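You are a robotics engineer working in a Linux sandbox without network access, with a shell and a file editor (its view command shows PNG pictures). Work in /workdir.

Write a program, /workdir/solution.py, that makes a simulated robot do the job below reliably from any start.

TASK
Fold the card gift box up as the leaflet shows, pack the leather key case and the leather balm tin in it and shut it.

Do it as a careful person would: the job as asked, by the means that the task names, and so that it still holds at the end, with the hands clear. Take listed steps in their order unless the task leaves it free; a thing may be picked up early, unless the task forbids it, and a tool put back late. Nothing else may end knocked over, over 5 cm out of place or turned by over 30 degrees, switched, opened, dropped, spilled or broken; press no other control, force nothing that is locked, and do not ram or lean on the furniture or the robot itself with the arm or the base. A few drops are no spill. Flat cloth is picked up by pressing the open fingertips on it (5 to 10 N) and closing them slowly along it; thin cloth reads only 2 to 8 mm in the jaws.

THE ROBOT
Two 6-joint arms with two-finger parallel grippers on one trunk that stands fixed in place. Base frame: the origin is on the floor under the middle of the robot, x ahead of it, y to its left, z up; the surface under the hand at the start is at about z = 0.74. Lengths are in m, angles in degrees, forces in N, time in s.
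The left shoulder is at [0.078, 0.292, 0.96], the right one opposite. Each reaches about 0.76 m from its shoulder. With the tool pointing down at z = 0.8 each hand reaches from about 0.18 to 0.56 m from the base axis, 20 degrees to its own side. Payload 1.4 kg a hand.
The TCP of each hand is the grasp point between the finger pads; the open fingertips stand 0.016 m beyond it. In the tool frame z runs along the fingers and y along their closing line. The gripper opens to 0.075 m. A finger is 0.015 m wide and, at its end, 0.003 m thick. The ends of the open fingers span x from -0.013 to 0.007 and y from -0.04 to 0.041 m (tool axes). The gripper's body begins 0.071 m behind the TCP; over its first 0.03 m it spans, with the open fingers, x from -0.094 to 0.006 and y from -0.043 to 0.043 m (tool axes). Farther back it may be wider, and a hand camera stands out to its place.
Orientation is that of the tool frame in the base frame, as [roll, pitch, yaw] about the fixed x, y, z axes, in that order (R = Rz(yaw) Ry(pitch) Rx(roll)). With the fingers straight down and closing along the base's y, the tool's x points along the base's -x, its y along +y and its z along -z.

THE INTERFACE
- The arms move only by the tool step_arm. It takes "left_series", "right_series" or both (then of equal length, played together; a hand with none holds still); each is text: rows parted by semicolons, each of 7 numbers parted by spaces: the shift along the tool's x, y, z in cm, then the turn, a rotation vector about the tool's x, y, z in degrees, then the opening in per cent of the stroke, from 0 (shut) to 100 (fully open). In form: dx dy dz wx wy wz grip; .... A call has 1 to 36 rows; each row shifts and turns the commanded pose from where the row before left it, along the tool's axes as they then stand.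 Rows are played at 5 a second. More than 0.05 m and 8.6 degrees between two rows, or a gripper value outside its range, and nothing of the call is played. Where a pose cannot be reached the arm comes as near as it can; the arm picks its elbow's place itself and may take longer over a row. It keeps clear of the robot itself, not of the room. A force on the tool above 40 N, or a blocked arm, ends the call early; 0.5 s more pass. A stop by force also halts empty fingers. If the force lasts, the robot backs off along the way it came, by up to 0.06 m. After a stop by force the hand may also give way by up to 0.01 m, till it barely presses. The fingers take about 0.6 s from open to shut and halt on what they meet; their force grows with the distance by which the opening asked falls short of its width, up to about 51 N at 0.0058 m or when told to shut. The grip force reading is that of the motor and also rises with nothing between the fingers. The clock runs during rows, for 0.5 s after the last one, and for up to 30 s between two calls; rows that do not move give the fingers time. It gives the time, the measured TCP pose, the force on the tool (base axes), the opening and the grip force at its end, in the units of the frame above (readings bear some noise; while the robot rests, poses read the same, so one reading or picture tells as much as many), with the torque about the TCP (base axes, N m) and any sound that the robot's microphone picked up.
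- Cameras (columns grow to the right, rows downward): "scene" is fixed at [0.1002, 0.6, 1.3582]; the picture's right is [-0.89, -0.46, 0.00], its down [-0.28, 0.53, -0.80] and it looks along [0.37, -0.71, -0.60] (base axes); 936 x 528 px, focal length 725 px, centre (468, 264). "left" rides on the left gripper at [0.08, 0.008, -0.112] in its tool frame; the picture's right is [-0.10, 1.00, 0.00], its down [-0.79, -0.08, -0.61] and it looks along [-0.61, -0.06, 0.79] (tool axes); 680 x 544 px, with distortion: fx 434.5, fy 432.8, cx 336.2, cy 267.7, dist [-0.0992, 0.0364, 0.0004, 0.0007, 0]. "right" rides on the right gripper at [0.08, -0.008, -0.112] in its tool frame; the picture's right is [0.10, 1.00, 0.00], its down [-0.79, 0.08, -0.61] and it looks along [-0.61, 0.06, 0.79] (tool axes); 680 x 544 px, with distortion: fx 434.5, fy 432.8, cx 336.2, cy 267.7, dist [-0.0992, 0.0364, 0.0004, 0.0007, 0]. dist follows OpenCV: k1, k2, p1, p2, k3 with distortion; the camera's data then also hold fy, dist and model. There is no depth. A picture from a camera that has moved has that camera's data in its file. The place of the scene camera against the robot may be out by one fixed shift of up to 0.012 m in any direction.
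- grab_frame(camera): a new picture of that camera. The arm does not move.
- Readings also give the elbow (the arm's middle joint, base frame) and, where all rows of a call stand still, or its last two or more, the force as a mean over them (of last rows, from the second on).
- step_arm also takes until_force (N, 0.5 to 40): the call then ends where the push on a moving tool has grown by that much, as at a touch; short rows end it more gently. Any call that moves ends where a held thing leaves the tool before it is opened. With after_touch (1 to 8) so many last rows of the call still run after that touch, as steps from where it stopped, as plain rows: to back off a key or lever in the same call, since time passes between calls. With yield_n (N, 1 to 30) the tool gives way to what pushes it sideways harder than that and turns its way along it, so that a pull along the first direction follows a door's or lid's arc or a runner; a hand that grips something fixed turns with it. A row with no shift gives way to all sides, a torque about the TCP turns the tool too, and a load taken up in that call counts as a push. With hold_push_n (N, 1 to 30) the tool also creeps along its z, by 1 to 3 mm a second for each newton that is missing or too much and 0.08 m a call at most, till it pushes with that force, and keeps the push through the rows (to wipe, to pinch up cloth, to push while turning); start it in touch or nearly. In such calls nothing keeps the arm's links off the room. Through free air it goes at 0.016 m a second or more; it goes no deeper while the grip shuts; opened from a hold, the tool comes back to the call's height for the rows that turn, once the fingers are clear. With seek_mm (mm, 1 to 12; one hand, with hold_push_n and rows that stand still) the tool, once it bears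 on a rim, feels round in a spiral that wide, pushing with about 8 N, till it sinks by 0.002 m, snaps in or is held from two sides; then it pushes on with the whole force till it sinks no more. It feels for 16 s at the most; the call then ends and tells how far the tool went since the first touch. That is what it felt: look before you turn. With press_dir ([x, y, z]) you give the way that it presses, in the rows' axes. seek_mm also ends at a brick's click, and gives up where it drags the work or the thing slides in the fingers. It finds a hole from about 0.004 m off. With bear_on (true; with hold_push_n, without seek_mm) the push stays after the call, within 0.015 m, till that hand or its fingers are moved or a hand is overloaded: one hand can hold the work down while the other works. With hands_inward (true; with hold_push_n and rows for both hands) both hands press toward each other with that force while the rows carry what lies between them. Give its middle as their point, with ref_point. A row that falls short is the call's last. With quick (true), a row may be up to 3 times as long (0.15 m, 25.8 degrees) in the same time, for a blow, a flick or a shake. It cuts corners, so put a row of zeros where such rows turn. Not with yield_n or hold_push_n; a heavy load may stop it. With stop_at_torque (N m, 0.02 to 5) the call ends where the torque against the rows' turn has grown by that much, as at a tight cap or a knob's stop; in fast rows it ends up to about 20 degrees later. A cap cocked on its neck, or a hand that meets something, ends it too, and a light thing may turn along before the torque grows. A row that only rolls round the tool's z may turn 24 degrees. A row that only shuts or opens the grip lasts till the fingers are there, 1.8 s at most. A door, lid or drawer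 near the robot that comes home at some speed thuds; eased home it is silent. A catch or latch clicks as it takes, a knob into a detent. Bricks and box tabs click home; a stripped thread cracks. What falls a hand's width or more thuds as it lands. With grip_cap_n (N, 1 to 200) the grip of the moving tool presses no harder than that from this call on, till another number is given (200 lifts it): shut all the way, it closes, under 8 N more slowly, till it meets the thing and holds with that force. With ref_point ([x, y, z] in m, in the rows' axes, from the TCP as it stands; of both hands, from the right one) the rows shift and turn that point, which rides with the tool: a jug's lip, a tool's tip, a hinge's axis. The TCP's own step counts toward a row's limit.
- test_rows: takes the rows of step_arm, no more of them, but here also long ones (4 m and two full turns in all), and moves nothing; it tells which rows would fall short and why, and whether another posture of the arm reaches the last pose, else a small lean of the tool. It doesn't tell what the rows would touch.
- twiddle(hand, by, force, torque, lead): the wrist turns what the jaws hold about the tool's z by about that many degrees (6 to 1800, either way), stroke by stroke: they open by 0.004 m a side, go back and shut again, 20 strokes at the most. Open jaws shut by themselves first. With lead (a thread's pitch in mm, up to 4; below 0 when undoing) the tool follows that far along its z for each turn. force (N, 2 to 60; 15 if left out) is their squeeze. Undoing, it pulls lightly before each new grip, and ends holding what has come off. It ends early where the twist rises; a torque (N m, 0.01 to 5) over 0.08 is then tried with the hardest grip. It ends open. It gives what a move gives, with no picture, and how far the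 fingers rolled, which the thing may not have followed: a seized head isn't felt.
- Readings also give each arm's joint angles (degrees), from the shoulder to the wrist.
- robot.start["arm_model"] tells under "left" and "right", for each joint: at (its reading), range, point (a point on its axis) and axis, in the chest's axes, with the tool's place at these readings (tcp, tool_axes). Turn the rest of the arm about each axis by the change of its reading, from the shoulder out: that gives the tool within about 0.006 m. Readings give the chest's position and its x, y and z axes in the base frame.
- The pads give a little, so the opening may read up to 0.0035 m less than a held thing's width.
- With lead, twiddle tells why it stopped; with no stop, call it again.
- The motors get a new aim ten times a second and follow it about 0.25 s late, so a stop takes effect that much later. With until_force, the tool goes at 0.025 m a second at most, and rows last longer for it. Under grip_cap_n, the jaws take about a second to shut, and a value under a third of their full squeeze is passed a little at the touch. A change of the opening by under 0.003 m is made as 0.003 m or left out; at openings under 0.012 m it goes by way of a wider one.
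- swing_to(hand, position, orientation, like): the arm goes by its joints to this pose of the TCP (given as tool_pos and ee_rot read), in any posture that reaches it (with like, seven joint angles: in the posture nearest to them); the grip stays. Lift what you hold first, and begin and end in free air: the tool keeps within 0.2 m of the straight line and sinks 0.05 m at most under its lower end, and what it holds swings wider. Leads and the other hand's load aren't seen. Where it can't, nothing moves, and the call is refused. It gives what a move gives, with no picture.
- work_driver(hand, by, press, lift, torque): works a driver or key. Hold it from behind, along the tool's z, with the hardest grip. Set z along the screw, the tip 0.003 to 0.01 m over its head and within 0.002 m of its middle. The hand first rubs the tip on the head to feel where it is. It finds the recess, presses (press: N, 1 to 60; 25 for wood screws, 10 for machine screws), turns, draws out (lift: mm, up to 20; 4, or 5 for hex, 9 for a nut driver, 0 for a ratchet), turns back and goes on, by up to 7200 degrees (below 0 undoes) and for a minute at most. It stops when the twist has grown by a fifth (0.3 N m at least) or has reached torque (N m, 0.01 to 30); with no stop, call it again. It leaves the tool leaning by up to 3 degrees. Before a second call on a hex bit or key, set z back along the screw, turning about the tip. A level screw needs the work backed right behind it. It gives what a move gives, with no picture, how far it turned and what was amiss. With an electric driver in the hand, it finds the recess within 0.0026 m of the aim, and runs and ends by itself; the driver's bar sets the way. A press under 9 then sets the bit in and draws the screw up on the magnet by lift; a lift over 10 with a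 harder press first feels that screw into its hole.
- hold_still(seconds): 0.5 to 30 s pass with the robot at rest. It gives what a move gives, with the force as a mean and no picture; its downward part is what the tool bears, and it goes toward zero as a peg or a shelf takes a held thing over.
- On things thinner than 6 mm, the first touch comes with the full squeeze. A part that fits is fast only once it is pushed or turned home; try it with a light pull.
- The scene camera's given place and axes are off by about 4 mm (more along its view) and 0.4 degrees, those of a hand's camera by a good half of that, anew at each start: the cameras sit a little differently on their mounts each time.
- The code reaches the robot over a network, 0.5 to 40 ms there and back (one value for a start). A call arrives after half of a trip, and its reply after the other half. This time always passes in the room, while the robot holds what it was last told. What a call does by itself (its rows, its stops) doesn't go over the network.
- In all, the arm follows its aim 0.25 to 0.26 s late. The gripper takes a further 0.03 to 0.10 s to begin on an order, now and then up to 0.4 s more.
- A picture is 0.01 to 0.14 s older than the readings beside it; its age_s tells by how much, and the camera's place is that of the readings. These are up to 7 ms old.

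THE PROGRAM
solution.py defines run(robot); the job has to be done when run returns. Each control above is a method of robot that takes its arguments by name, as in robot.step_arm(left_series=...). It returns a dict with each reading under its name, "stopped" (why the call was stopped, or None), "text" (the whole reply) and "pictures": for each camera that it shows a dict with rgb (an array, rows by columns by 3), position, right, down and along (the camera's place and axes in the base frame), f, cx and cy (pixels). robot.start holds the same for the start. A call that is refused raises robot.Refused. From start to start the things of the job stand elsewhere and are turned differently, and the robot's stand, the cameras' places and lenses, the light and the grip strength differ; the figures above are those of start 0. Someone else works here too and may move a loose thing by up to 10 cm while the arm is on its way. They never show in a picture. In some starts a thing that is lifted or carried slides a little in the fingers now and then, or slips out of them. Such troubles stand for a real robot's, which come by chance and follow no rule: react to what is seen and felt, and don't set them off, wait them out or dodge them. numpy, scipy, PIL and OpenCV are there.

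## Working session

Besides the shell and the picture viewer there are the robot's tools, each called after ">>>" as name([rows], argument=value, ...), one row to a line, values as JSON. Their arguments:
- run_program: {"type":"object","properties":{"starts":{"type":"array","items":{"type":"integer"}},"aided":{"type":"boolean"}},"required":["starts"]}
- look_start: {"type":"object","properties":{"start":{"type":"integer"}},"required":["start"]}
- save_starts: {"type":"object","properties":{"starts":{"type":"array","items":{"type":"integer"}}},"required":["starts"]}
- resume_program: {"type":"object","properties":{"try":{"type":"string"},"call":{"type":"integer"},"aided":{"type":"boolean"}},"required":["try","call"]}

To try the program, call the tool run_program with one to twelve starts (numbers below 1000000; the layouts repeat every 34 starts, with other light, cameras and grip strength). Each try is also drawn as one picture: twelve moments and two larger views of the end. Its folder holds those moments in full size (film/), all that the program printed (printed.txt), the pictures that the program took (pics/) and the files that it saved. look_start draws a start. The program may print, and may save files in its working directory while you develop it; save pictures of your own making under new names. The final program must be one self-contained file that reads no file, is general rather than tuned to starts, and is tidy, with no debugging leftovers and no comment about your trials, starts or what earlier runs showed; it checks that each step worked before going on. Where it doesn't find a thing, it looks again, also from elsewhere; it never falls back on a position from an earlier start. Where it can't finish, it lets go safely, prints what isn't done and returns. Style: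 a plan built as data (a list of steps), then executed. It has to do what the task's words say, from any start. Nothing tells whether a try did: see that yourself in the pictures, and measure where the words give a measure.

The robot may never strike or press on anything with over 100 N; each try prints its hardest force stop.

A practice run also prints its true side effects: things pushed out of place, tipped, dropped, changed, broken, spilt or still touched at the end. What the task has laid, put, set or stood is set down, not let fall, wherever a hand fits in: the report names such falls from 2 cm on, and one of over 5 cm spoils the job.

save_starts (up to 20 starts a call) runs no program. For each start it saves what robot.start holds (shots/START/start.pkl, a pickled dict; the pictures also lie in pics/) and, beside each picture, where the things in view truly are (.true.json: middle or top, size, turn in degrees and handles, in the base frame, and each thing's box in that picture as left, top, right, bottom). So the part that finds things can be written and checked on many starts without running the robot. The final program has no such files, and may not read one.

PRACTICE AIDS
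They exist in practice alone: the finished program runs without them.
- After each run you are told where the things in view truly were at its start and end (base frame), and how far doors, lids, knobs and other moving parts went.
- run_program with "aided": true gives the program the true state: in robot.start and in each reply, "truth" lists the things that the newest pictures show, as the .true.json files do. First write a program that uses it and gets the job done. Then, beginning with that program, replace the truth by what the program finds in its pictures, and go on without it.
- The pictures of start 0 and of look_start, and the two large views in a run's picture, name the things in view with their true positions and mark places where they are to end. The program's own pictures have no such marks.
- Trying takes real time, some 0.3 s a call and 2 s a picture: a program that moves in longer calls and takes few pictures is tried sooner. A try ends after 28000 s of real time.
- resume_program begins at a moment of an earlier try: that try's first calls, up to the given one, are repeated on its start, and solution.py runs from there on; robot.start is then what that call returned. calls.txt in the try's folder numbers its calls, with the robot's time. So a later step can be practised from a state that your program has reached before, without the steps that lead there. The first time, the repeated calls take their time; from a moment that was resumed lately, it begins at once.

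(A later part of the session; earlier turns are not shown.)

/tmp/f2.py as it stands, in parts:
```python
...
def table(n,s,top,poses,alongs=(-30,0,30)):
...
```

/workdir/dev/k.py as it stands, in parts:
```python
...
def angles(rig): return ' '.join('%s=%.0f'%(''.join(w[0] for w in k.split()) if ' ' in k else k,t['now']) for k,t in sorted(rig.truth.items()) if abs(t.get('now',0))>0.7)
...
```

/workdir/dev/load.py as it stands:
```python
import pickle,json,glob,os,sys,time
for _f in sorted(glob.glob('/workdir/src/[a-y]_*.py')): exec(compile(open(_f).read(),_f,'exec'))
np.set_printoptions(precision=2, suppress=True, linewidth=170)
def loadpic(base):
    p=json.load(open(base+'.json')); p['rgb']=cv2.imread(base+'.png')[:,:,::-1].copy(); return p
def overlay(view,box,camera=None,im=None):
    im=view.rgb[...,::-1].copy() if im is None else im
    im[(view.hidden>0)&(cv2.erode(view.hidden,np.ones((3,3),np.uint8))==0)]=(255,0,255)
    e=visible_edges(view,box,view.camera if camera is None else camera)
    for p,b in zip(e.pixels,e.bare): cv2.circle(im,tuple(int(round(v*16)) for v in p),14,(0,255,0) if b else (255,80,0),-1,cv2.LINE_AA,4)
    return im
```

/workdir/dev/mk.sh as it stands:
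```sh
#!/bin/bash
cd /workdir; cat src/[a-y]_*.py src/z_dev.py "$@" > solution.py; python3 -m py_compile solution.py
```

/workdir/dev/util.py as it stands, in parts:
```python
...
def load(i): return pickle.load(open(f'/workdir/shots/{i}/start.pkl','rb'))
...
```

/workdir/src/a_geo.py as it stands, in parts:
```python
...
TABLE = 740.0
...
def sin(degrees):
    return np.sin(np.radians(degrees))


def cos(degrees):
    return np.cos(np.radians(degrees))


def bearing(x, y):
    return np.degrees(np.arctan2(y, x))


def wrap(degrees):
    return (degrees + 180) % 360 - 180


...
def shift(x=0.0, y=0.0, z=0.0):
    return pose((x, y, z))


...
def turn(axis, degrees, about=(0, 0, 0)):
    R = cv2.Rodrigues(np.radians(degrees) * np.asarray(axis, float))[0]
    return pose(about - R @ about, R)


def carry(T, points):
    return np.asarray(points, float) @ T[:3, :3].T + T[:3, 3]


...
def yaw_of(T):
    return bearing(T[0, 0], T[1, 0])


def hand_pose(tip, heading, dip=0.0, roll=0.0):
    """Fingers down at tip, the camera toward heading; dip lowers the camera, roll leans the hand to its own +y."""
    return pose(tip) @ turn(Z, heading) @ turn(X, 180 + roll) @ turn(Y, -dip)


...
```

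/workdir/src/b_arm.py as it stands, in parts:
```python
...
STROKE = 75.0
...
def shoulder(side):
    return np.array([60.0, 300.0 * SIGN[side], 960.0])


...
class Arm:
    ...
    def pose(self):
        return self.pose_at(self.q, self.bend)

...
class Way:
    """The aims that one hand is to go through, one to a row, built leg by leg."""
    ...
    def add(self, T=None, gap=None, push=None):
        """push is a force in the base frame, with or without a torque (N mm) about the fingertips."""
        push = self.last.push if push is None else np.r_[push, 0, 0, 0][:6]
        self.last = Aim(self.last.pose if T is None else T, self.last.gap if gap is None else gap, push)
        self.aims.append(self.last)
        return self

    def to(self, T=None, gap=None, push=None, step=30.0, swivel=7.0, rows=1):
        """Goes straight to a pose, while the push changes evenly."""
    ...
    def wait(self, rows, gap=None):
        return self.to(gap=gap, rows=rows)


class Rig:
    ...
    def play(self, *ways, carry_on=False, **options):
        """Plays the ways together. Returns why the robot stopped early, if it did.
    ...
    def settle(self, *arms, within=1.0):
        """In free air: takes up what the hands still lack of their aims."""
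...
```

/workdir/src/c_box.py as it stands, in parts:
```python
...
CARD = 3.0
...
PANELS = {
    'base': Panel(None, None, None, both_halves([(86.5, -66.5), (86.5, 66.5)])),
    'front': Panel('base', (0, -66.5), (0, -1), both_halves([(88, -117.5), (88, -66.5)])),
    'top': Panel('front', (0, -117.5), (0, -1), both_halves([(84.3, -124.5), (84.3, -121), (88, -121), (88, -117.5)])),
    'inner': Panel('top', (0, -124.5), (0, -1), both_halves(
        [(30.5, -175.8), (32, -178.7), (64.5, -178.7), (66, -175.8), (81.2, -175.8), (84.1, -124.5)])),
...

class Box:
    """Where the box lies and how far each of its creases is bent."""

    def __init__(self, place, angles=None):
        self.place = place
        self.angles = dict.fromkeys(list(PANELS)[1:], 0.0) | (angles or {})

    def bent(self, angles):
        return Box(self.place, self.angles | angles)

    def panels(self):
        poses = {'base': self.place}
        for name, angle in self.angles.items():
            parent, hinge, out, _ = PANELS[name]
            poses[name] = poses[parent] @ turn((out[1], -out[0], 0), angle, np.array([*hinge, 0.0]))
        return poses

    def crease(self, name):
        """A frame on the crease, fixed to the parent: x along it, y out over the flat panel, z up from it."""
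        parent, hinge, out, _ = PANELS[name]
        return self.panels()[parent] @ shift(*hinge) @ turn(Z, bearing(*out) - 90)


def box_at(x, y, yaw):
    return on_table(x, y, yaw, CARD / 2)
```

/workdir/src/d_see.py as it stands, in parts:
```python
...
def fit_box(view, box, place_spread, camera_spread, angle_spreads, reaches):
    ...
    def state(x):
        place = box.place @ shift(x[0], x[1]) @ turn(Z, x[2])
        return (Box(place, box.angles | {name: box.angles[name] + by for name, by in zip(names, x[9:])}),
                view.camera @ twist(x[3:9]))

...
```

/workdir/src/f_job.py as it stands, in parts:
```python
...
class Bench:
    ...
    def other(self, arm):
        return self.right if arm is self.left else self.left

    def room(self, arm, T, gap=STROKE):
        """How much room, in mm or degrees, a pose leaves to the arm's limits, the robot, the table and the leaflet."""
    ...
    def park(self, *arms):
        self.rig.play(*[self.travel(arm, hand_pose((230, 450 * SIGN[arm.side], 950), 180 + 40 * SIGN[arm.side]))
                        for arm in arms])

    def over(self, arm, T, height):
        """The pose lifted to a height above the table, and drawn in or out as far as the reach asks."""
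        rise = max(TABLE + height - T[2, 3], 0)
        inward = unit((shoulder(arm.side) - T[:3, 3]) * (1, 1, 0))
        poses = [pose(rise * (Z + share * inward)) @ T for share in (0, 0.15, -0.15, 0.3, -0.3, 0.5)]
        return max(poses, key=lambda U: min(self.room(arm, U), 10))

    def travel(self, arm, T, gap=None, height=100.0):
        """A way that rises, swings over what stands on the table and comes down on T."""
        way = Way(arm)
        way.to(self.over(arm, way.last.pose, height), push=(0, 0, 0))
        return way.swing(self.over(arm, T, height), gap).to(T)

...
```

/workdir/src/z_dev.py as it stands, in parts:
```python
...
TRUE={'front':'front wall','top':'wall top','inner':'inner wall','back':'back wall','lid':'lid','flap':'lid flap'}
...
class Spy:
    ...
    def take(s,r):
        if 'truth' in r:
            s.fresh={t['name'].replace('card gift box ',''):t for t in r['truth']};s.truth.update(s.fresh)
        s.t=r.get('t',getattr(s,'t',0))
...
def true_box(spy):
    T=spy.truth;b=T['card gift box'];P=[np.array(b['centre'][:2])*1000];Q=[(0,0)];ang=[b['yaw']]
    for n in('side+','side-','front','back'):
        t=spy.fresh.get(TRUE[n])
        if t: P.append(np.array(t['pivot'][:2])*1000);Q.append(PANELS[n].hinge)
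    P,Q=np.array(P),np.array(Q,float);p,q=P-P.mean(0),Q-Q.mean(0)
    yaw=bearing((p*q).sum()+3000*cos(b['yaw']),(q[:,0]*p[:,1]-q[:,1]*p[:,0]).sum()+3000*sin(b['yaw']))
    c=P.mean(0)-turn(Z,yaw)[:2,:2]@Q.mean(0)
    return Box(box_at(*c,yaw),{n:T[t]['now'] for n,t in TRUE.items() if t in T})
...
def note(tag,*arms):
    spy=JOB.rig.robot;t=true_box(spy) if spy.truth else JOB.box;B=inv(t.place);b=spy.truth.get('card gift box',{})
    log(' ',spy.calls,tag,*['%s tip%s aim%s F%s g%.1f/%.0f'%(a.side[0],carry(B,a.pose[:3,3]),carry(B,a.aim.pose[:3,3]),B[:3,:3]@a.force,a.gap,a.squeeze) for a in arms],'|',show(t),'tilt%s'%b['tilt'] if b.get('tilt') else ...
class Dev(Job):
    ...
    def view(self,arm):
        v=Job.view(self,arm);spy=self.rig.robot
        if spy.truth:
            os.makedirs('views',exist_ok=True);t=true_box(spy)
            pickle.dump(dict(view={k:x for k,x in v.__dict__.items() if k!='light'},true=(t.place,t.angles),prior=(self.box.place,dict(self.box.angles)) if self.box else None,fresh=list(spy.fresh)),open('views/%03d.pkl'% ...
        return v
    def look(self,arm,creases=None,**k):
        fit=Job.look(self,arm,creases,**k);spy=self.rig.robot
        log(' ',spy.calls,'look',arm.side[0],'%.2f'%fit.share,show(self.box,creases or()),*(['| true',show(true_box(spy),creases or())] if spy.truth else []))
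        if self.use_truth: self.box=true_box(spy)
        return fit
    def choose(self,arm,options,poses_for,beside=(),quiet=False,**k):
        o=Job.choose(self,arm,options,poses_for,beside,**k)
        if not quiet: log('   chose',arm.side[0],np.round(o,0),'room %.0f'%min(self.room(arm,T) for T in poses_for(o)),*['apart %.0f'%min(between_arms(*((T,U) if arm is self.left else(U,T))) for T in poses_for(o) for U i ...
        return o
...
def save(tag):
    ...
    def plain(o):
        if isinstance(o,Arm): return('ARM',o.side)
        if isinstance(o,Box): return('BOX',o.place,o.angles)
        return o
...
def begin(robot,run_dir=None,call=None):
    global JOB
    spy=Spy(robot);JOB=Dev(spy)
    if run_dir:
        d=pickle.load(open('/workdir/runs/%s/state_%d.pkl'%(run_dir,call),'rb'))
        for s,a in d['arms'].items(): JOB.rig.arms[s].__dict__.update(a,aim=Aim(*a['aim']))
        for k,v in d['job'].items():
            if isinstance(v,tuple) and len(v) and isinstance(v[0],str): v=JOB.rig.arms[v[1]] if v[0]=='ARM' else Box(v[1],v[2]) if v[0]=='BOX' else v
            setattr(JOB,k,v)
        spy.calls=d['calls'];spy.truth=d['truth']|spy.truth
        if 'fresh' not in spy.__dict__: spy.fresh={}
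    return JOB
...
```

```bash
cd /workdir && cp -r src tmp/src_035 && python3 - <<'E'
s=open('src/c_box.py').read()
a=s.index('class Box:');b=s.index('    def crease(self')
s=s[:a]+'''class Box:
    """Where the box lies, how far each of its creases is bent, and which panel rests on the table."""

    def __init__(self, place, angles=None, resting='base'):
        self.place, self.resting = place, resting
        self.angles = dict.fromkeys(list(PANELS)[1:], 0.0) | (angles or {})

    def at(self, place, resting=None):
        return Box(place, self.angles, resting or self.resting)

    def bent(self, angles):
        return Box(self.place, self.angles | angles, self.resting)

    def panels(self):
        poses = {'base': np.eye(4)}
        for name, angle in self.angles.items():
            parent, hinge, out, _ = PANELS[name]
            poses[name] = poses[parent] @ turn((out[1], -out[0], 0), angle, np.array([*hinge, 0.0]))
        ground = self.place @ inv(poses[self.resting])
        return {name: ground @ T for name, T in poses.items()}

    def corners(self):
        return np.vstack([carry(T, np.c_[PANELS[name].outline, np.zeros(len(PANELS[name].outline))])
                          for name, T in self.panels().items()])

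    @property
    def tilt(self):
        return self.angles['back'] if self.resting == 'back' else 0.0

'''+s[b:]
open('src/c_box.py','w').write(s)
s=open('src/d_see.py').read()
s=s.replace("""        return (Box(place, box.angles | {name: box.angles[name] + by for name, by in zip(names, x[9:])}),
""","""        return (box.at(place).bent({name: box.angles[name] + by for name, by in zip(names, x[9:])}),
""")
open('src/d_see.py','w').write(s)
s=open('src/f_job.py').read()
s=s.replace('''    def travel(self, arm, T, gap=None, height=100.0):
        """A way that rises, swings over what stands on the table and comes down on T."""
        way = Way(arm)
''','''    def travel(self, arm, T, gap=None):
        """A way that rises, swings over what stands on the table and comes down on T."""
        way, height = Way(arm), max(100, self.box.corners()[:, 2].max() - TABLE + 35) if self.box else 150
''')
open('src/f_job.py','w').write(s)
s=open('src/z_dev.py').read()
s=s.replace("if isinstance(o,Box): return('BOX',o.place,o.angles)","if isinstance(o,Box): return('BOX',o.place,o.angles,o.resting)").replace("Box(v[1],v[2]) if v[0]=='BOX'","Box(*v[1:]) if v[0]=='BOX'")
s=s.replace("""    T=spy.truth;b=T['card gift box'];P=""","""    T=spy.truth;b=T['card gift box'];A={n:T[t]['now'] for n,t in TRUE.items() if t in T}
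    if b['tilt']>25 and A.get('back',0)>20 and 'lid' in T and T['lid']['pivot'][2]<.748:
        N=[n for n in('back','lid','flap','wing+','wing-') if TRUE[n] in spy.fresh] or['back','lid']
        P=np.array([T[TRUE[n]]['pivot'][:2] for n in N])*1000;Q=np.array([{'lid':(0,117.6),'wing+':(82,179.3),'wing-':(-82,179.3)}.get(n,PANELS[n].hinge) for n in N],float)
        ax=T[TRUE[N[0]]]['axis'];y0=bearing(*ax[:2])+{'wing+':90,'wing-':-90}.get(N[0],0);p,q=P-P.mean(0),Q-Q.mean(0)
        yaw=bearing((p*q).sum()+3000*cos(y0),(q[:,0]*p[:,1]-q[:,1]*p[:,0]).sum()+3000*sin(y0))
        return Box(box_at(*(P.mean(0)-turn(Z,yaw)[:2,:2]@Q.mean(0)),yaw),A,'back')
    P=""")
s=s.replace("true=(t.place,t.angles),prior=(self.box.place,dict(self.box.angles))","true=(t.place,t.angles,t.resting),prior=(self.box.place,dict(self.box.angles),self.box.resting)")
open('src/z_dev.py','w').write(s)
E
rm src/h_front.py
cat > src/g_fold.py <<'E'
# ---------------------------------------------------------------- how a hand meets the card

KEPT = 0.595            # a crease keeps this share of the angle at which it is held
SQUEEZE = 200           # the grip cap that sets no limit
THINGS = {'key case': (100.0, 48.0, 20.0), 'balm tin': (52.0, 52.0, 21.0)}
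FOLD_TOP = np.array([0, -62.0, 52.6])       # the top of the double front wall


def length_of(name):
    """How far a panel stands out from its crease."""
    return ((np.array(PANELS[name].outline) - PANELS[name].hinge) @ PANELS[name].out).max()


def steps(start, end, step):
    return np.linspace(start, end, int(abs(end - start) / step) + 2)[1:]


def ways_across(dips, alongs=(0,)):
    """Ways to set the fingers across a crease: the hand's heading and dip, and the place along the crease."""
    return [(heading, dip, along) for dip in dips for along in alongs for heading in (0, 180)]


def at_crease(frame, how, roll, out, up):
    """The hand with its fingers across a crease, rolled about it; up counts from the card's top."""
    heading, dip, along = how
    return (frame @ shift(along, out, up + CARD / 2 + 5 * sin(abs(dip))) @ turn(X, roll)
            @ hand_pose((0, 0, 0), heading, dip))


def by_faces(frame, how, angle, grip=25.0):
    """The hand that holds a panel by its faces, with the fingertips at grip from the crease."""
    heading, dip, along = how
    return frame @ turn(X, angle - 90) @ hand_pose((along, 0, grip), heading, dip)


def by_wall(box, name, how):
    """The hand that holds a side or the double front wall from above."""
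    if name == 'front':
        return by_faces(box.crease(name) @ shift(y=-3.5), how, 90, 16)
    return by_faces(box.crease(name), how, box.angles[name], 30)


def bending(frame, how, angle, grip, length):
    """Pose and gap of the hand that bends a panel over; far over, the fingers part and the upper one presses on."""
    lean = min(angle - 90, 50)
    gap = CARD + (length - grip + 5) * sin(angle - 90 - lean)
    T = frame @ turn(X, angle) @ shift(how[2], grip, -CARD / 2) @ turn(X, lean - angle) @ shift(y=-gap / 2)
    return T @ hand_pose((0, 0, 0), *how[:2]), gap if angle > 140 else 0.0


def by_top_edge(box, name, how, angle, lift=0.0):
    """The hand that holds an upright ear from above."""
    heading, dip = how[:2]
    frame = box.crease(name)
    up = np.sign(frame[2, 0])
    return frame @ turn(X, angle) @ shift(up * (4 + lift), 40) @ turn(Y, 90 * up) @ hand_pose((0, 0, 0), 90 + heading, dip)


def standing(point, how, lift=0.0):
    """The hand with its shut fingers standing on a point."""
    return hand_pose(point + (lift + 5 * sin(abs(how[1]))) * Z, *how)


def lifting(box, name, how, angle, off=0.0):
    """The hand whose shut fingers lift the front or back wall from below, near the end of what hangs on it."""
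    reach, off = {'front': 93.5, 'back': 195}[name], off + 18 * sin(max(50 - angle, 0))
    return at_crease(box.crease(name), how, -50, reach * cos(angle) + (off + 3) * sin(angle) + 3 * cos(angle),
                     max(reach * sin(angle) - off * cos(angle) - CARD, -1))


def rolling(box, how, front, over, off=0.0):
    """Pose, gap and push of the hand whose upper finger raises the front wall and rolls its upper part over.

    The lower finger then backs the front wall from outside.
    """
    frame = box.crease('front')
    panel = box.bent({'front': front, 'top': over / 2, 'inner': over / 2}).panels()['inner']
    touch = (0, -np.interp(over, (20, 90, 115, 150), (160, 156, 159, 171)),
             -CARD / 2 - off - 18 * sin(max(50 - front - over, 0)))
    _, out, up = carry(inv(frame) @ panel, touch)
    lean = np.interp(front + over, (20, 90, 150, 180, 210, 240), (50, 40, 38, 26, 14, 0))
    out, up = out + np.interp(over, (60, 120), (3, 0)), up - CARD / 2
    gap = np.clip((np.interp(over, (60, 90), (8, 2)) - out) / cos(lean), 0, 50) if over > 60 else 45.0
    T = at_crease(frame, how, -lean, out + gap / 2 * cos(lean), up - gap / 2 * sin(lean))
    push = panel[:3, 2] * np.interp(over, (15, 40), (2, 6))
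    return T, gap, push * (1, 1, 0) * np.interp(over, (70, 100), (1, 0)) + Z * min(push[2], np.interp(over, (90, 120), (9, -2)))


def on_lid(box, how, swung, off=0.0):
    """The hand whose shut fingers push the lid from behind, when it has swung so far from flat."""
    lid = box.bent({'back': min(swung, 90), 'lid': max(swung - 90, 0)}).panels()['lid']
    _, out, up = carry(inv(box.crease('back')) @ lid, (0, 208, -CARD - off))
    return at_crease(box.crease('back'), how, -np.interp(swung, (50, 90, 150, 180), (55, 45, 18, 5)), out, up - CARD / 2)


def over_front(box, how, inward=0.0, above=0.0):
    """The hand that leans out over the front wall, its shut fingers on or over the wall's top."""
    return at_crease(box.crease('front'), how, -35, -4.5 - inward, FOLD_TOP[2] + above)


def bases_between(start, goal):
    """The poses of the base on the way from one lie of the box to another."""
    middle, crease = (0, 50, 0), np.array([0, 66.5, -CARD / 2])
    spin, tilt = wrap(yaw_of(goal.place) - yaw_of(start.place)), goal.tilt - start.tilt
    run = carry(goal.place, middle) - carry(start.place, middle)
    return [pose(run * share) @ turn(Z, spin * share, carry(start.place, middle)) @ start.place
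            @ turn(X, -start.tilt - tilt * share, crease)
            for share in steps(0, 1, 1 / max(norm(run) / 18, abs(spin) / 5, abs(tilt) / 5, 2))]


# ---------------------------------------------------------------- the job

class Job(Bench):

    def stances(self, arm, point, dips=(0, 12, 24, 36)):
        home = bearing(*(shoulder(arm.side) - point)[:2])
        return [(home + by, dip) for dip in dips for by in (0, 30, -30, 60, -60, 90, -90)]

    def carry_box(self, arm, goal):
        """Slides and tips the box, which the hand holds, till it lies as goal does."""
        way, held = Way(arm), inv(self.box.panels()['base']) @ arm.aim.pose
        for base in bases_between(self.box, goal):
            way.add(base @ held, push=-1.5 * Z if goal.tilt == self.box.tilt else 0 * Z)
        self.rig.play(way.wait(2))
        self.box = goal
        note('carried', arm)

    def take_wall(self, arm, name, how):
        T = by_wall(self.box, name, how)
        self.rig.play(self.travel(arm, T @ shift(z=-60), 50).to(T, step=14).to(gap=0, rows=4), grip_cap_n=SQUEEZE)
        note('took wall', arm)

    def let_go(self, arm, back=60.0):
        self.rig.play(Way(arm).to(push=0 * Z, rows=2).wait(3, 45).to(arm.aim.pose @ shift(z=-back)).wait(1, STROKE))

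    def move_box(self, goal, walls=('side+', 'side-')):
        """Takes the box by an upright wall and slides it to goal."""
        def poses(option):
            return [by_wall(box, option[0], option[1]) for box in (self.box, goal)]

        options = [(wall, how) for how in ways_across((0, 12, -12, 24)) for wall in walls]
        for arm in (self.left, self.right):
            try:
                option = self.choose(arm, options, poses, enough=25)
                break
            except Failure:
                continue
        self.park(self.other(arm))
        self.take_wall(arm, *option)
        self.carry_box(arm, goal)
        self.let_go(arm)

    def hold(self, arm, spots, beside, force=16.0, dips=(0, 12, 24, 36)):
        """Pins the card to the table with a fingertip, clear of the poses that the other hand will take."""
        options = [(*carry(self.box.place, (*spot, CARD / 2)), *how) for spot in spots
                   for how in self.stances(arm, carry(self.box.place, (*spot, 0)), dips)]
        chosen = self.choose(arm, options, lambda option: [standing(np.array(option[:3]), option[3:])], beside)
        point, how = np.array(chosen[:3]), chosen[3:]
        self.rig.play(self.travel(arm, standing(point, how, 8), 0))
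        self.rig.settle(arm, within=2)
        self.rig.play(Way(arm).to(standing(point, how), rows=2).to(push=-force * Z, rows=3))
        note('holding', arm)

    def crease_grip(self, arm, name, peak, goal=None):
        frame, length = self.box.crease(name), length_of(name)
        later = (goal or self.box).crease(name)

        def poses(how):
            return [at_crease(frame, how, 0, length - 33, 0), at_crease(frame, how, 40, 15, 18),
                    by_faces(frame, how, 90), by_faces(later, how, 90), bending(later, how, peak, 25, length)[0]]

        alongs = (0, 25, -25) if name.startswith('side') else (0,) if name.startswith('wing') else (0, 30, -30)
        return self.choose(arm, ways_across((10, 0, 20, -10, 30, -20), alongs), poses)

    def prise(self, arm, name, how):
        """Pins the parent with one finger and rolls the panel's edge up with the other, so that it stays raised."""
        frame, length = self.box.crease(name), length_of(name)
        down, inward, span = -frame[:3, 2], -frame[:3, 1], length * cos(self.box.angles[name])

        def rolled(roll, gap, back, lift=0.0):
            T = at_crease(frame, how, roll, -back + (gap / 2 + 1) * cos(roll), (gap / 2 + 1) * sin(roll) + lift)
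            pinned = carry(frame, (how[2], -back + 12 * (roll < 0), 0)) - T[:3, 3]
            push = 26 * down + 2 * inward
            return T, np.r_[push, np.cross(pinned, push)]

        back = min(STROKE - 10 - span, 16)
        wide = back + span + 10
        self.rig.play(Way(arm).to(rolled(-2.3, wide, back, 25)[0], wide).to(rolled(-2.3, wide, back, 6)[0], step=8))
        self.rig.settle(arm)
        T, push = rolled(-2.3, wide, back)
        self.rig.play(Way(arm).to(T, step=4).to(push=push, rows=3).wait(2))
        T, push = rolled(-2.3, back + span, back)
        self.rig.play(Way(arm).to(T, 0, push, rows=3).wait(3), grip_cap_n=13)
        note('pinched', arm)
        back = np.clip(arm.gap - span, 1, 22)
        for r0, r1 in ((-2.3, 10), (10, 20), (20, 30), (30, 40)):
            way = Way(arm)
            for roll in steps(r0, r1, 5.5):
                gap = back * cos(roll) + np.sqrt(length**2 - (back * sin(roll))**2)
                T, push = rolled(roll, gap, back)
                way.add(T, 0, push)
            self.rig.play(way.wait(1), carry_on=True)
            self.view(arm)
            note('roll%d' % r1, arm)
        self.rig.rest(2)
        way = Way(arm).wait(1, min(arm.gap + 15, STROKE))
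        for roll in steps(40, 0, 7):
            T, push = rolled(roll, length + 14, 1)
            way.add(T, length + 14, push * 0.6)
        self.rig.play(way.wait(1), grip_cap_n=SQUEEZE)
        self.view(arm)
        note('unrolled', arm)
        return self.stand_up(arm, name, how, 24.0)

    def stand_up(self, arm, name, how, angle):
        """With one finger in the crease, shuts the fingers on a raised panel, which stands it upright.

        Returns how far from the crease they then hold it.
        """
        frame, length = self.box.crease(name), length_of(name)
        depth, way = length * sin(angle), Way(arm)
        for bent in steps(angle - 5, 90, 6):
            climbed = max(length - depth / sin(min(bent, max(angle, 50))), 0)
            gap = (length - climbed) * cos(bent)
            way.add(at_crease(frame, how, 0, climbed * cos(bent) + gap / 2, climbed * sin(bent)), max(gap - 5, 0),
                    -10 * frame[:3, 2])
        self.rig.play(way.to(gap=0, rows=2).to(push=-3 * frame[:3, 2], rows=2), carry_on=True)
        note('gripped', arm)
        if not 1.0 < arm.gap < 6.5:
            return None
        grip = np.clip(carry(inv(frame), arm.pose[:3, 3])[2], 6, length - 8)
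        self.rig.play(Way(arm).to(by_faces(frame, how, 90, grip), rows=2))
        self.box.angles[name] = 90.0
        return grip

    def overbend(self, arm, name, how, grip, peak):
        """Holds a panel so far over that it springs back to where it is wanted."""
        frame, length, rest = self.box.crease(name), length_of(name), KEPT * peak
        way = Way(arm)
        for bent in steps(90, peak + 3, 6):
            way.add(*bending(frame, how, bent, grip, length), -6 * frame[:3, 2])
        self.rig.play(way.wait(2), carry_on=True)
        self.view(arm)
        note('bent', arm)
        self.rig.rest(5)
        way = Way(arm)
        for bent in steps(peak + 3, rest, 6):
            way.add(*bending(frame, how, bent, grip, length), -2 * frame[:3, 2])
        self.rig.play(way.wait(1).to(gap=40, push=(0, 0, 0), rows=3).to(by_faces(frame, how, rest, 85)), carry_on=True)
        self.box.angles[name] = rest
        note('released', arm)

    def fold_up(self, arm, name, peak, goal=None):
        how = self.crease_grip(arm, name, peak, goal and self.box.at(goal))
        for _ in range(3):
            self.rig.play(self.travel(arm, at_crease(self.box.crease(name), how, 0, 15, 75), STROKE).wait(1),
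                          grip_cap_n=SQUEEZE)
            self.look(arm, {name: 20})
            grip = self.prise(arm, name, how)
            if grip:
                break
        if goal is not None:
            self.carry_box(arm, self.box.at(goal))
        self.overbend(arm, name, how, grip, peak)
        self.look(arm, {name: 15})

    def raise_wall(self, holder, lifted, arm, name, how, peak):
        """One hand lifts the box so that the other gets under a flat wall, then holds it down while that is raised."""
        down, outward = holder.aim.pose, self.box.crease(name)[:3, 1]
        T = lifting(self.box, name, how, 0)
        self.rig.play(Way(holder).to(lifted, push=0 * Z, step=15, swivel=4), self.travel(arm, pose(35 * outward + 8 * Z) @ T, 0))
        self.rig.settle(arm, within=1.5)
        self.view(arm)
        note('lifted', holder, arm)
        self.rig.play(Way(arm).to(pose(28 * outward) @ T, push=-1 * Z, rows=2).to(T, step=8).wait(1))
        self.rig.play(Way(holder).to(down, step=12, swivel=3).to(push=-14 * Z, rows=3).wait(1))
        note('under', holder, arm)
        way = Way(arm)
        for angle in steps(8, peak + 7, 6):
            way.add(lifting(self.box, name, how, angle), push=0 * Z)
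        self.rig.play(way.wait(1), carry_on=True)
        self.view(arm)
        note('raised', holder, arm)
        self.rig.rest(4)
        way, rest = Way(arm), 0.56 * peak
        for angle in steps(peak + 7, rest, 8):
            way.add(lifting(self.box, name, how, angle, 22 * (peak + 7 - angle) / (peak + 7 - rest)))
        self.rig.play(way.by(45 * outward))
        self.box.angles[name] = rest

    def raise_back(self, place, then):
        L, R = self.left, self.right
        goal = self.box.at(place)
        tipped = goal.bent({'back': 52}).at(then, 'back')
        how = self.choose(R, ways_across((0, 10, -10, 20)),
                          lambda how: [lifting(goal, 'back', how, angle) for angle in (0, 50, 97)])
        tilt = place @ turn(X, 12, np.array([0, -68, -CARD / 2])) @ inv(place)
        held = self.choose(L, ways_across((0, 12, -12, 24), (0, 30, -30)), lambda how: [
            by_wall(box, 'front', how) for box in (self.box, goal, goal.at(tilt @ place), tipped)])
        self.take_wall(L, 'front', held)
        self.carry_box(L, goal)
        self.raise_wall(L, shift(z=6) @ tilt @ L.aim.pose, R, 'back', how, 90)
        self.park(R)
        self.look(L, {'back': 15})
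        self.carry_box(L, self.box.at(then, 'back'))
        self.let_go(L)

    def ear_grip(self, arm, name):
        def poses(how):
            return [by_top_edge(self.box, name, how, angle) for angle in (0, 50, 100, 155)]

        how = self.choose(arm, ways_across((0, 10, -10, 20, -20, 30)), poses)
        return how, poses(how)

    def turn_ear(self, arm, name, how, peak=152.0):
        angle, rest = self.box.angles[name], KEPT * peak
        self.rig.play(self.travel(arm, by_top_edge(self.box, name, how, angle, 45), 36))
        self.rig.settle(arm)
        self.rig.play(Way(arm).to(by_top_edge(self.box, name, how, angle), step=12).to(gap=0, rows=4))
        note('ear', arm)
        way = Way(arm)
        for bent in steps(angle, peak, 8):
            way.add(by_top_edge(self.box, name, how, bent))
        self.rig.play(way.wait(2))
        note('turned', arm)
        self.rig.rest(5)
        way = Way(arm)
        for bent in steps(peak, rest, 8):
            way.add(by_top_edge(self.box, name, how, bent))
        self.rig.play(way.to(gap=30, rows=3).to(by_top_edge(self.box, name, how, rest, 70), step=15))
        self.box.angles[name] = rest
        note('released', arm)

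    def thing_grips(self, name):
        yaw = yaw_of(self.things[name])
        askew = (0, 15, -15, 25, -25) if name == 'key case' else (0, 30, -30, 60, -60, 90)
        return [(yaw + flip + by, dip, roll) for dip in (0, 15, -15, 30, -25, 40) for roll in (0, 8, -8)
                for by in askew for flip in (0, 180)]

    def put_aside(self, name, goal):
        """Takes a thing between the fingers and slides it over the table."""
        arm, start = self.left, self.things[name]

        def at(place, how, lift=0.0):
            heading, dip, roll = how
            return (pose(place[:3, 3]) @ turn(Z, wrap(yaw_of(place) - yaw_of(start)))
                    @ hand_pose((0, 0, 5 + 5 * sin(abs(dip)) + 35 * sin(abs(roll)) + lift), heading, dip, roll))

        how = self.choose(arm, self.thing_grips(name), lambda how: [at(start, how), at(goal, how)])
        self.rig.play(self.travel(arm, at(start, how, 35), STROKE))
        self.rig.settle(arm, within=1.5)
        self.rig.play(Way(arm).to(at(start, how), step=10).to(gap=0, rows=6), grip_cap_n=20)
        note('took', arm)
        self.rig.play(Way(arm).to(at(goal, how), step=20).wait(2))
        self.rig.play(Way(arm).to(gap=STROKE, rows=3).by(50 * Z), grip_cap_n=SQUEEZE)
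        self.things[name] = goal


E
python3 - <<'E'
s=open('/workdir/src/z_dev.py').read()
s=s.replace("arm.side[0],np.round(o,0),","arm.side[0],o if isinstance(o[0],str) else np.round(o,0),")
open('/workdir/src/z_dev.py','w').write(s)
E
cat > tmp/reach.py <<'E'
exec(open('/workdir/dev/load.py').read())
j=Job(type('R',(),{'start':pickle.load(open('/workdir/shots/9/start.pkl','rb'))})());L,R=j.left,j.right
def best(arm,opts,poses): return max(min(j.room(arm,T) for T in poses(o)) for o in opts)
A={n:90 for n in PANELS if n.split()[0] in('front','top','inner','side+','side-') or 'ear' in n};A['back']=52
for x0,xl in((370,550),(425,690)):
  j.leaflet_x=xl
  for yaw in(150,165,180):
    for dx in(-30,0):
      for y in(-80,-20,40):
        place=box_at(x0+dx,y,yaw)@shift(y=-190);b=Box(place,A,'back');out=[]
        for arm,n,peak in((R,'wing+',160),(R,'wing-',160),(L,'wing+',160),(L,'wing-',160),(R,'flap',140),(L,'flap',140)):
            f,l=b.crease(n),length_of(n)
            out.append(best(arm,ways_across((10,0,20,-10,30,-20)),lambda how:[at_crease(f,how,0,l-33,0),at_crease(f,how,40,15,18),by_faces(f,how,90),bending(f,how,peak,25,l)[0]]))
        out.append(best(L,ways_across((0,12,-12,24),(0,30,-30)),lambda how:[by_wall(b,'front',how)]))
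        print(x0+dx,y,yaw,'Rw+ Rw- Lw+ Lw- Rf Lf Ltip',np.round(out),'xmax',b.corners()[:,0].max().round(),flush=True)
E
python3 tmp/reach.py
```

```text
340 -80 150 Rw+ Rw- Lw+ Lw- Rf Lf Ltip [ 24.  24. -29.  -0.  -3.  32.  67.] xmax 519.0
340 -20 150 Rw+ Rw- Lw+ Lw- Rf Lf Ltip [ 24.  24. -19.  22. -23.  34.  71.] xmax 519.0
340 40 150 Rw+ Rw- Lw+ Lw- Rf Lf Ltip [ 22.  24.  -8.  14. -51.  34.  77.] xmax 519.0
370 -80 150 Rw+ Rw- Lw+ Lw- Rf Lf Ltip [ 22.  24. -52. -20.  -7.  30.  69.] xmax 549.0
370 -20 150 Rw+ Rw- Lw+ Lw- Rf Lf Ltip [ 22.  24. -31.  14. -32.  34.  73.] xmax 549.0
370 40 150 Rw+ Rw- Lw+ Lw- Rf Lf Ltip [ 22.  22. -19.  24. -64.  34.  80.] xmax 549.0
340 -80 165 Rw+ Rw- Lw+ Lw- Rf Lf Ltip [ 22.  24. -10.  14.   2.  32.  54.] xmax 478.0
340 -20 165 Rw+ Rw- Lw+ Lw- Rf Lf Ltip [22. 24. -1. 12. -6. 34. 64.] xmax 478.0
340 40 165 Rw+ Rw- Lw+ Lw- Rf Lf Ltip [ 19.  22.   1.   8. -31.  34.  71.] xmax 478.0
370 -80 165 Rw+ Rw- Lw+ Lw- Rf Lf Ltip [ 19.  24. -24.   6.  13.  29.  59.] xmax 508.0
370 -20 165 Rw+ Rw- Lw+ Lw- Rf Lf Ltip [ 19.  24. -11.  19.  -9.  32.  65.] xmax 508.0
370 40 165 Rw+ Rw- Lw+ Lw- Rf Lf Ltip [ 19.  22.  -5.  23. -31.  34.  71.] xmax 508.0
340 -80 180 Rw+ Rw- Lw+ Lw- Rf Lf Ltip [19. 12. 14.  9. 29. 29.  7.] xmax 465.0
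340 -20 180 Rw+ Rw- Lw+ Lw- Rf Lf Ltip [15. 16. 14. 11. 17. 34. 38.] xmax 465.0
340 40 180 Rw+ Rw- Lw+ Lw- Rf Lf Ltip [14. 11. 16. 14. -7. 34. 60.] xmax 465.0
370 -80 180 Rw+ Rw- Lw+ Lw- Rf Lf Ltip [14. 24. -6. 14. 29. 29.  7.] xmax 495.0
370 -20 180 Rw+ Rw- Lw+ Lw- Rf Lf Ltip [14. 24. 14. 22. 21. 32. 39.] xmax 495.0
370 40 180 Rw+ Rw- Lw+ Lw- Rf Lf Ltip [ 14.  19.  14.  24. -10.  34.  65.] xmax 495.0
395 -80 150 Rw+ Rw- Lw+ Lw- Rf Lf Ltip [ 22.  24. -73. -41. -11.  29.  71.] xmax 574.0
395 -20 150 Rw+ Rw- Lw+ Lw- Rf Lf Ltip [ 22.  24. -41. -10. -32.  32.  75.] xmax 574.0
395 40 150 Rw+ Rw- Lw+ Lw- Rf Lf Ltip [ 19.  22. -33.  24. -76.  34.  82.] xmax 574.0
425 -80 150 Rw+ Rw- Lw+ Lw- Rf Lf Ltip [ 19.  24. -97. -66. -18.  29.  72.] xmax 604.0
425 -20 150 Rw+ Rw- Lw+ Lw- Rf Lf Ltip [ 19.  22. -67. -36. -42.  32.  77.] xmax 604.0
425 40 150 Rw+ Rw- Lw+ Lw- Rf Lf Ltip [ 19.  19. -41.  -8. -92.  34.  84.] xmax 604.0
395 -80 165 Rw+ Rw- Lw+ Lw- Rf Lf Ltip [ 19.  24. -38.  -4.   8.  29.  62.] xmax 533.0
395 -20 165 Rw+ Rw- Lw+ Lw- Rf Lf Ltip [ 19.  22. -28.  14. -13.  32.  65.] xmax 533.0
395 40 165 Rw+ Rw- Lw+ Lw- Rf Lf Ltip [ 14.  19. -13.  24. -42.  34.  70.] xmax 533.0
425 -80 165 Rw+ Rw- Lw+ Lw- Rf Lf Ltip [ 14.  22. -64. -30.   0.  25.  64.] xmax 563.0
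425 -20 165 Rw+ Rw- Lw+ Lw- Rf Lf Ltip [ 14.  22. -35.  -2. -26.  30.  66.] xmax 563.0
425 40 165 Rw+ Rw- Lw+ Lw- Rf Lf Ltip [ 14.  19. -30.  14. -56.  34.  70.] xmax 563.0
395 -80 180 Rw+ Rw- Lw+ Lw- Rf Lf Ltip [  3.  24. -23.  14.  27.  25.   7.] xmax 520.0
395 -20 180 Rw+ Rw- Lw+ Lw- Rf Lf Ltip [ 2. 22. -5. 19. 19. 32. 40.] xmax 520.0
395 40 180 Rw+ Rw- Lw+ Lw- Rf Lf Ltip [-11.  19.   2.  22. -15.  34.  65.] xmax 520.0
425 -80 180 Rw+ Rw- Lw+ Lw- Rf Lf Ltip [ -4.  22. -23.  -6.  25.  25.   6.] xmax 550.0
425 -20 180 Rw+ Rw- Lw+ Lw- Rf Lf Ltip [ -6.  19. -13.  14.  14.  29.  40.] xmax 550.0
425 40 180 Rw+ Rw- Lw+ Lw- Rf Lf Ltip [-15.  14.  -6.  19. -20.  32.  65.] xmax 550.0
```

```bash
cd /workdir && ls && ls src dev runs && wc -l src/*.py && cat dev/mk.sh dev/last.sh
```

```text
__pycache__
dev
pics
runs
shots
solution.py
src
start0
tmp
dev:
box0.py
col.py
e1.py
e2.py
e3.py
e4.py
e5.py
e6.py
e7.py
fake.py
k.py
kin.py
last.sh
lib0.py
load.py
mk.sh
rt0.py
util.py
vis0.py
vis1.py
x1.py
x2.py
x3.py
x4.py
x5.py
x6.py
x7.py

runs:
003_start7
004_start14
004_start7
004_start8
005_start7
006_start7
007_start7
008_start18
009_start18
010_start18
011_start18
012_start18
013_start18
014_start7
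015_start18
016_start18
017_start18
018_start18
019_start9
020_start9
021_start9
022_start9
023_start9
024_start9
025_start9
026_start9
027_start9
028_start9
029_start9
030_start9
031_start9
032_start9
033_start9
034_start9
035_start9

src:
a_geo.py
b_arm.py
c_box.py
d_see.py
f_job.py
g_fold.py
z_dev.py
  105 src/a_geo.py
  265 src/b_arm.py
   75 src/c_box.py
  237 src/d_see.py
  175 src/f_job.py
  358 src/g_fold.py
   86 src/z_dev.py
 1301 total
#!/bin/bash
cd /workdir; cat src/[a-y]_*.py src/z_dev.py "$@" > solution.py; python3 -m py_compile solution.py
#!/bin/bash
cd /workdir; date; d=$(ls -dt runs/* | head -1); echo $d; cat $d/log.txt | sed "$1"; tail -1 $d/calls.txt
```

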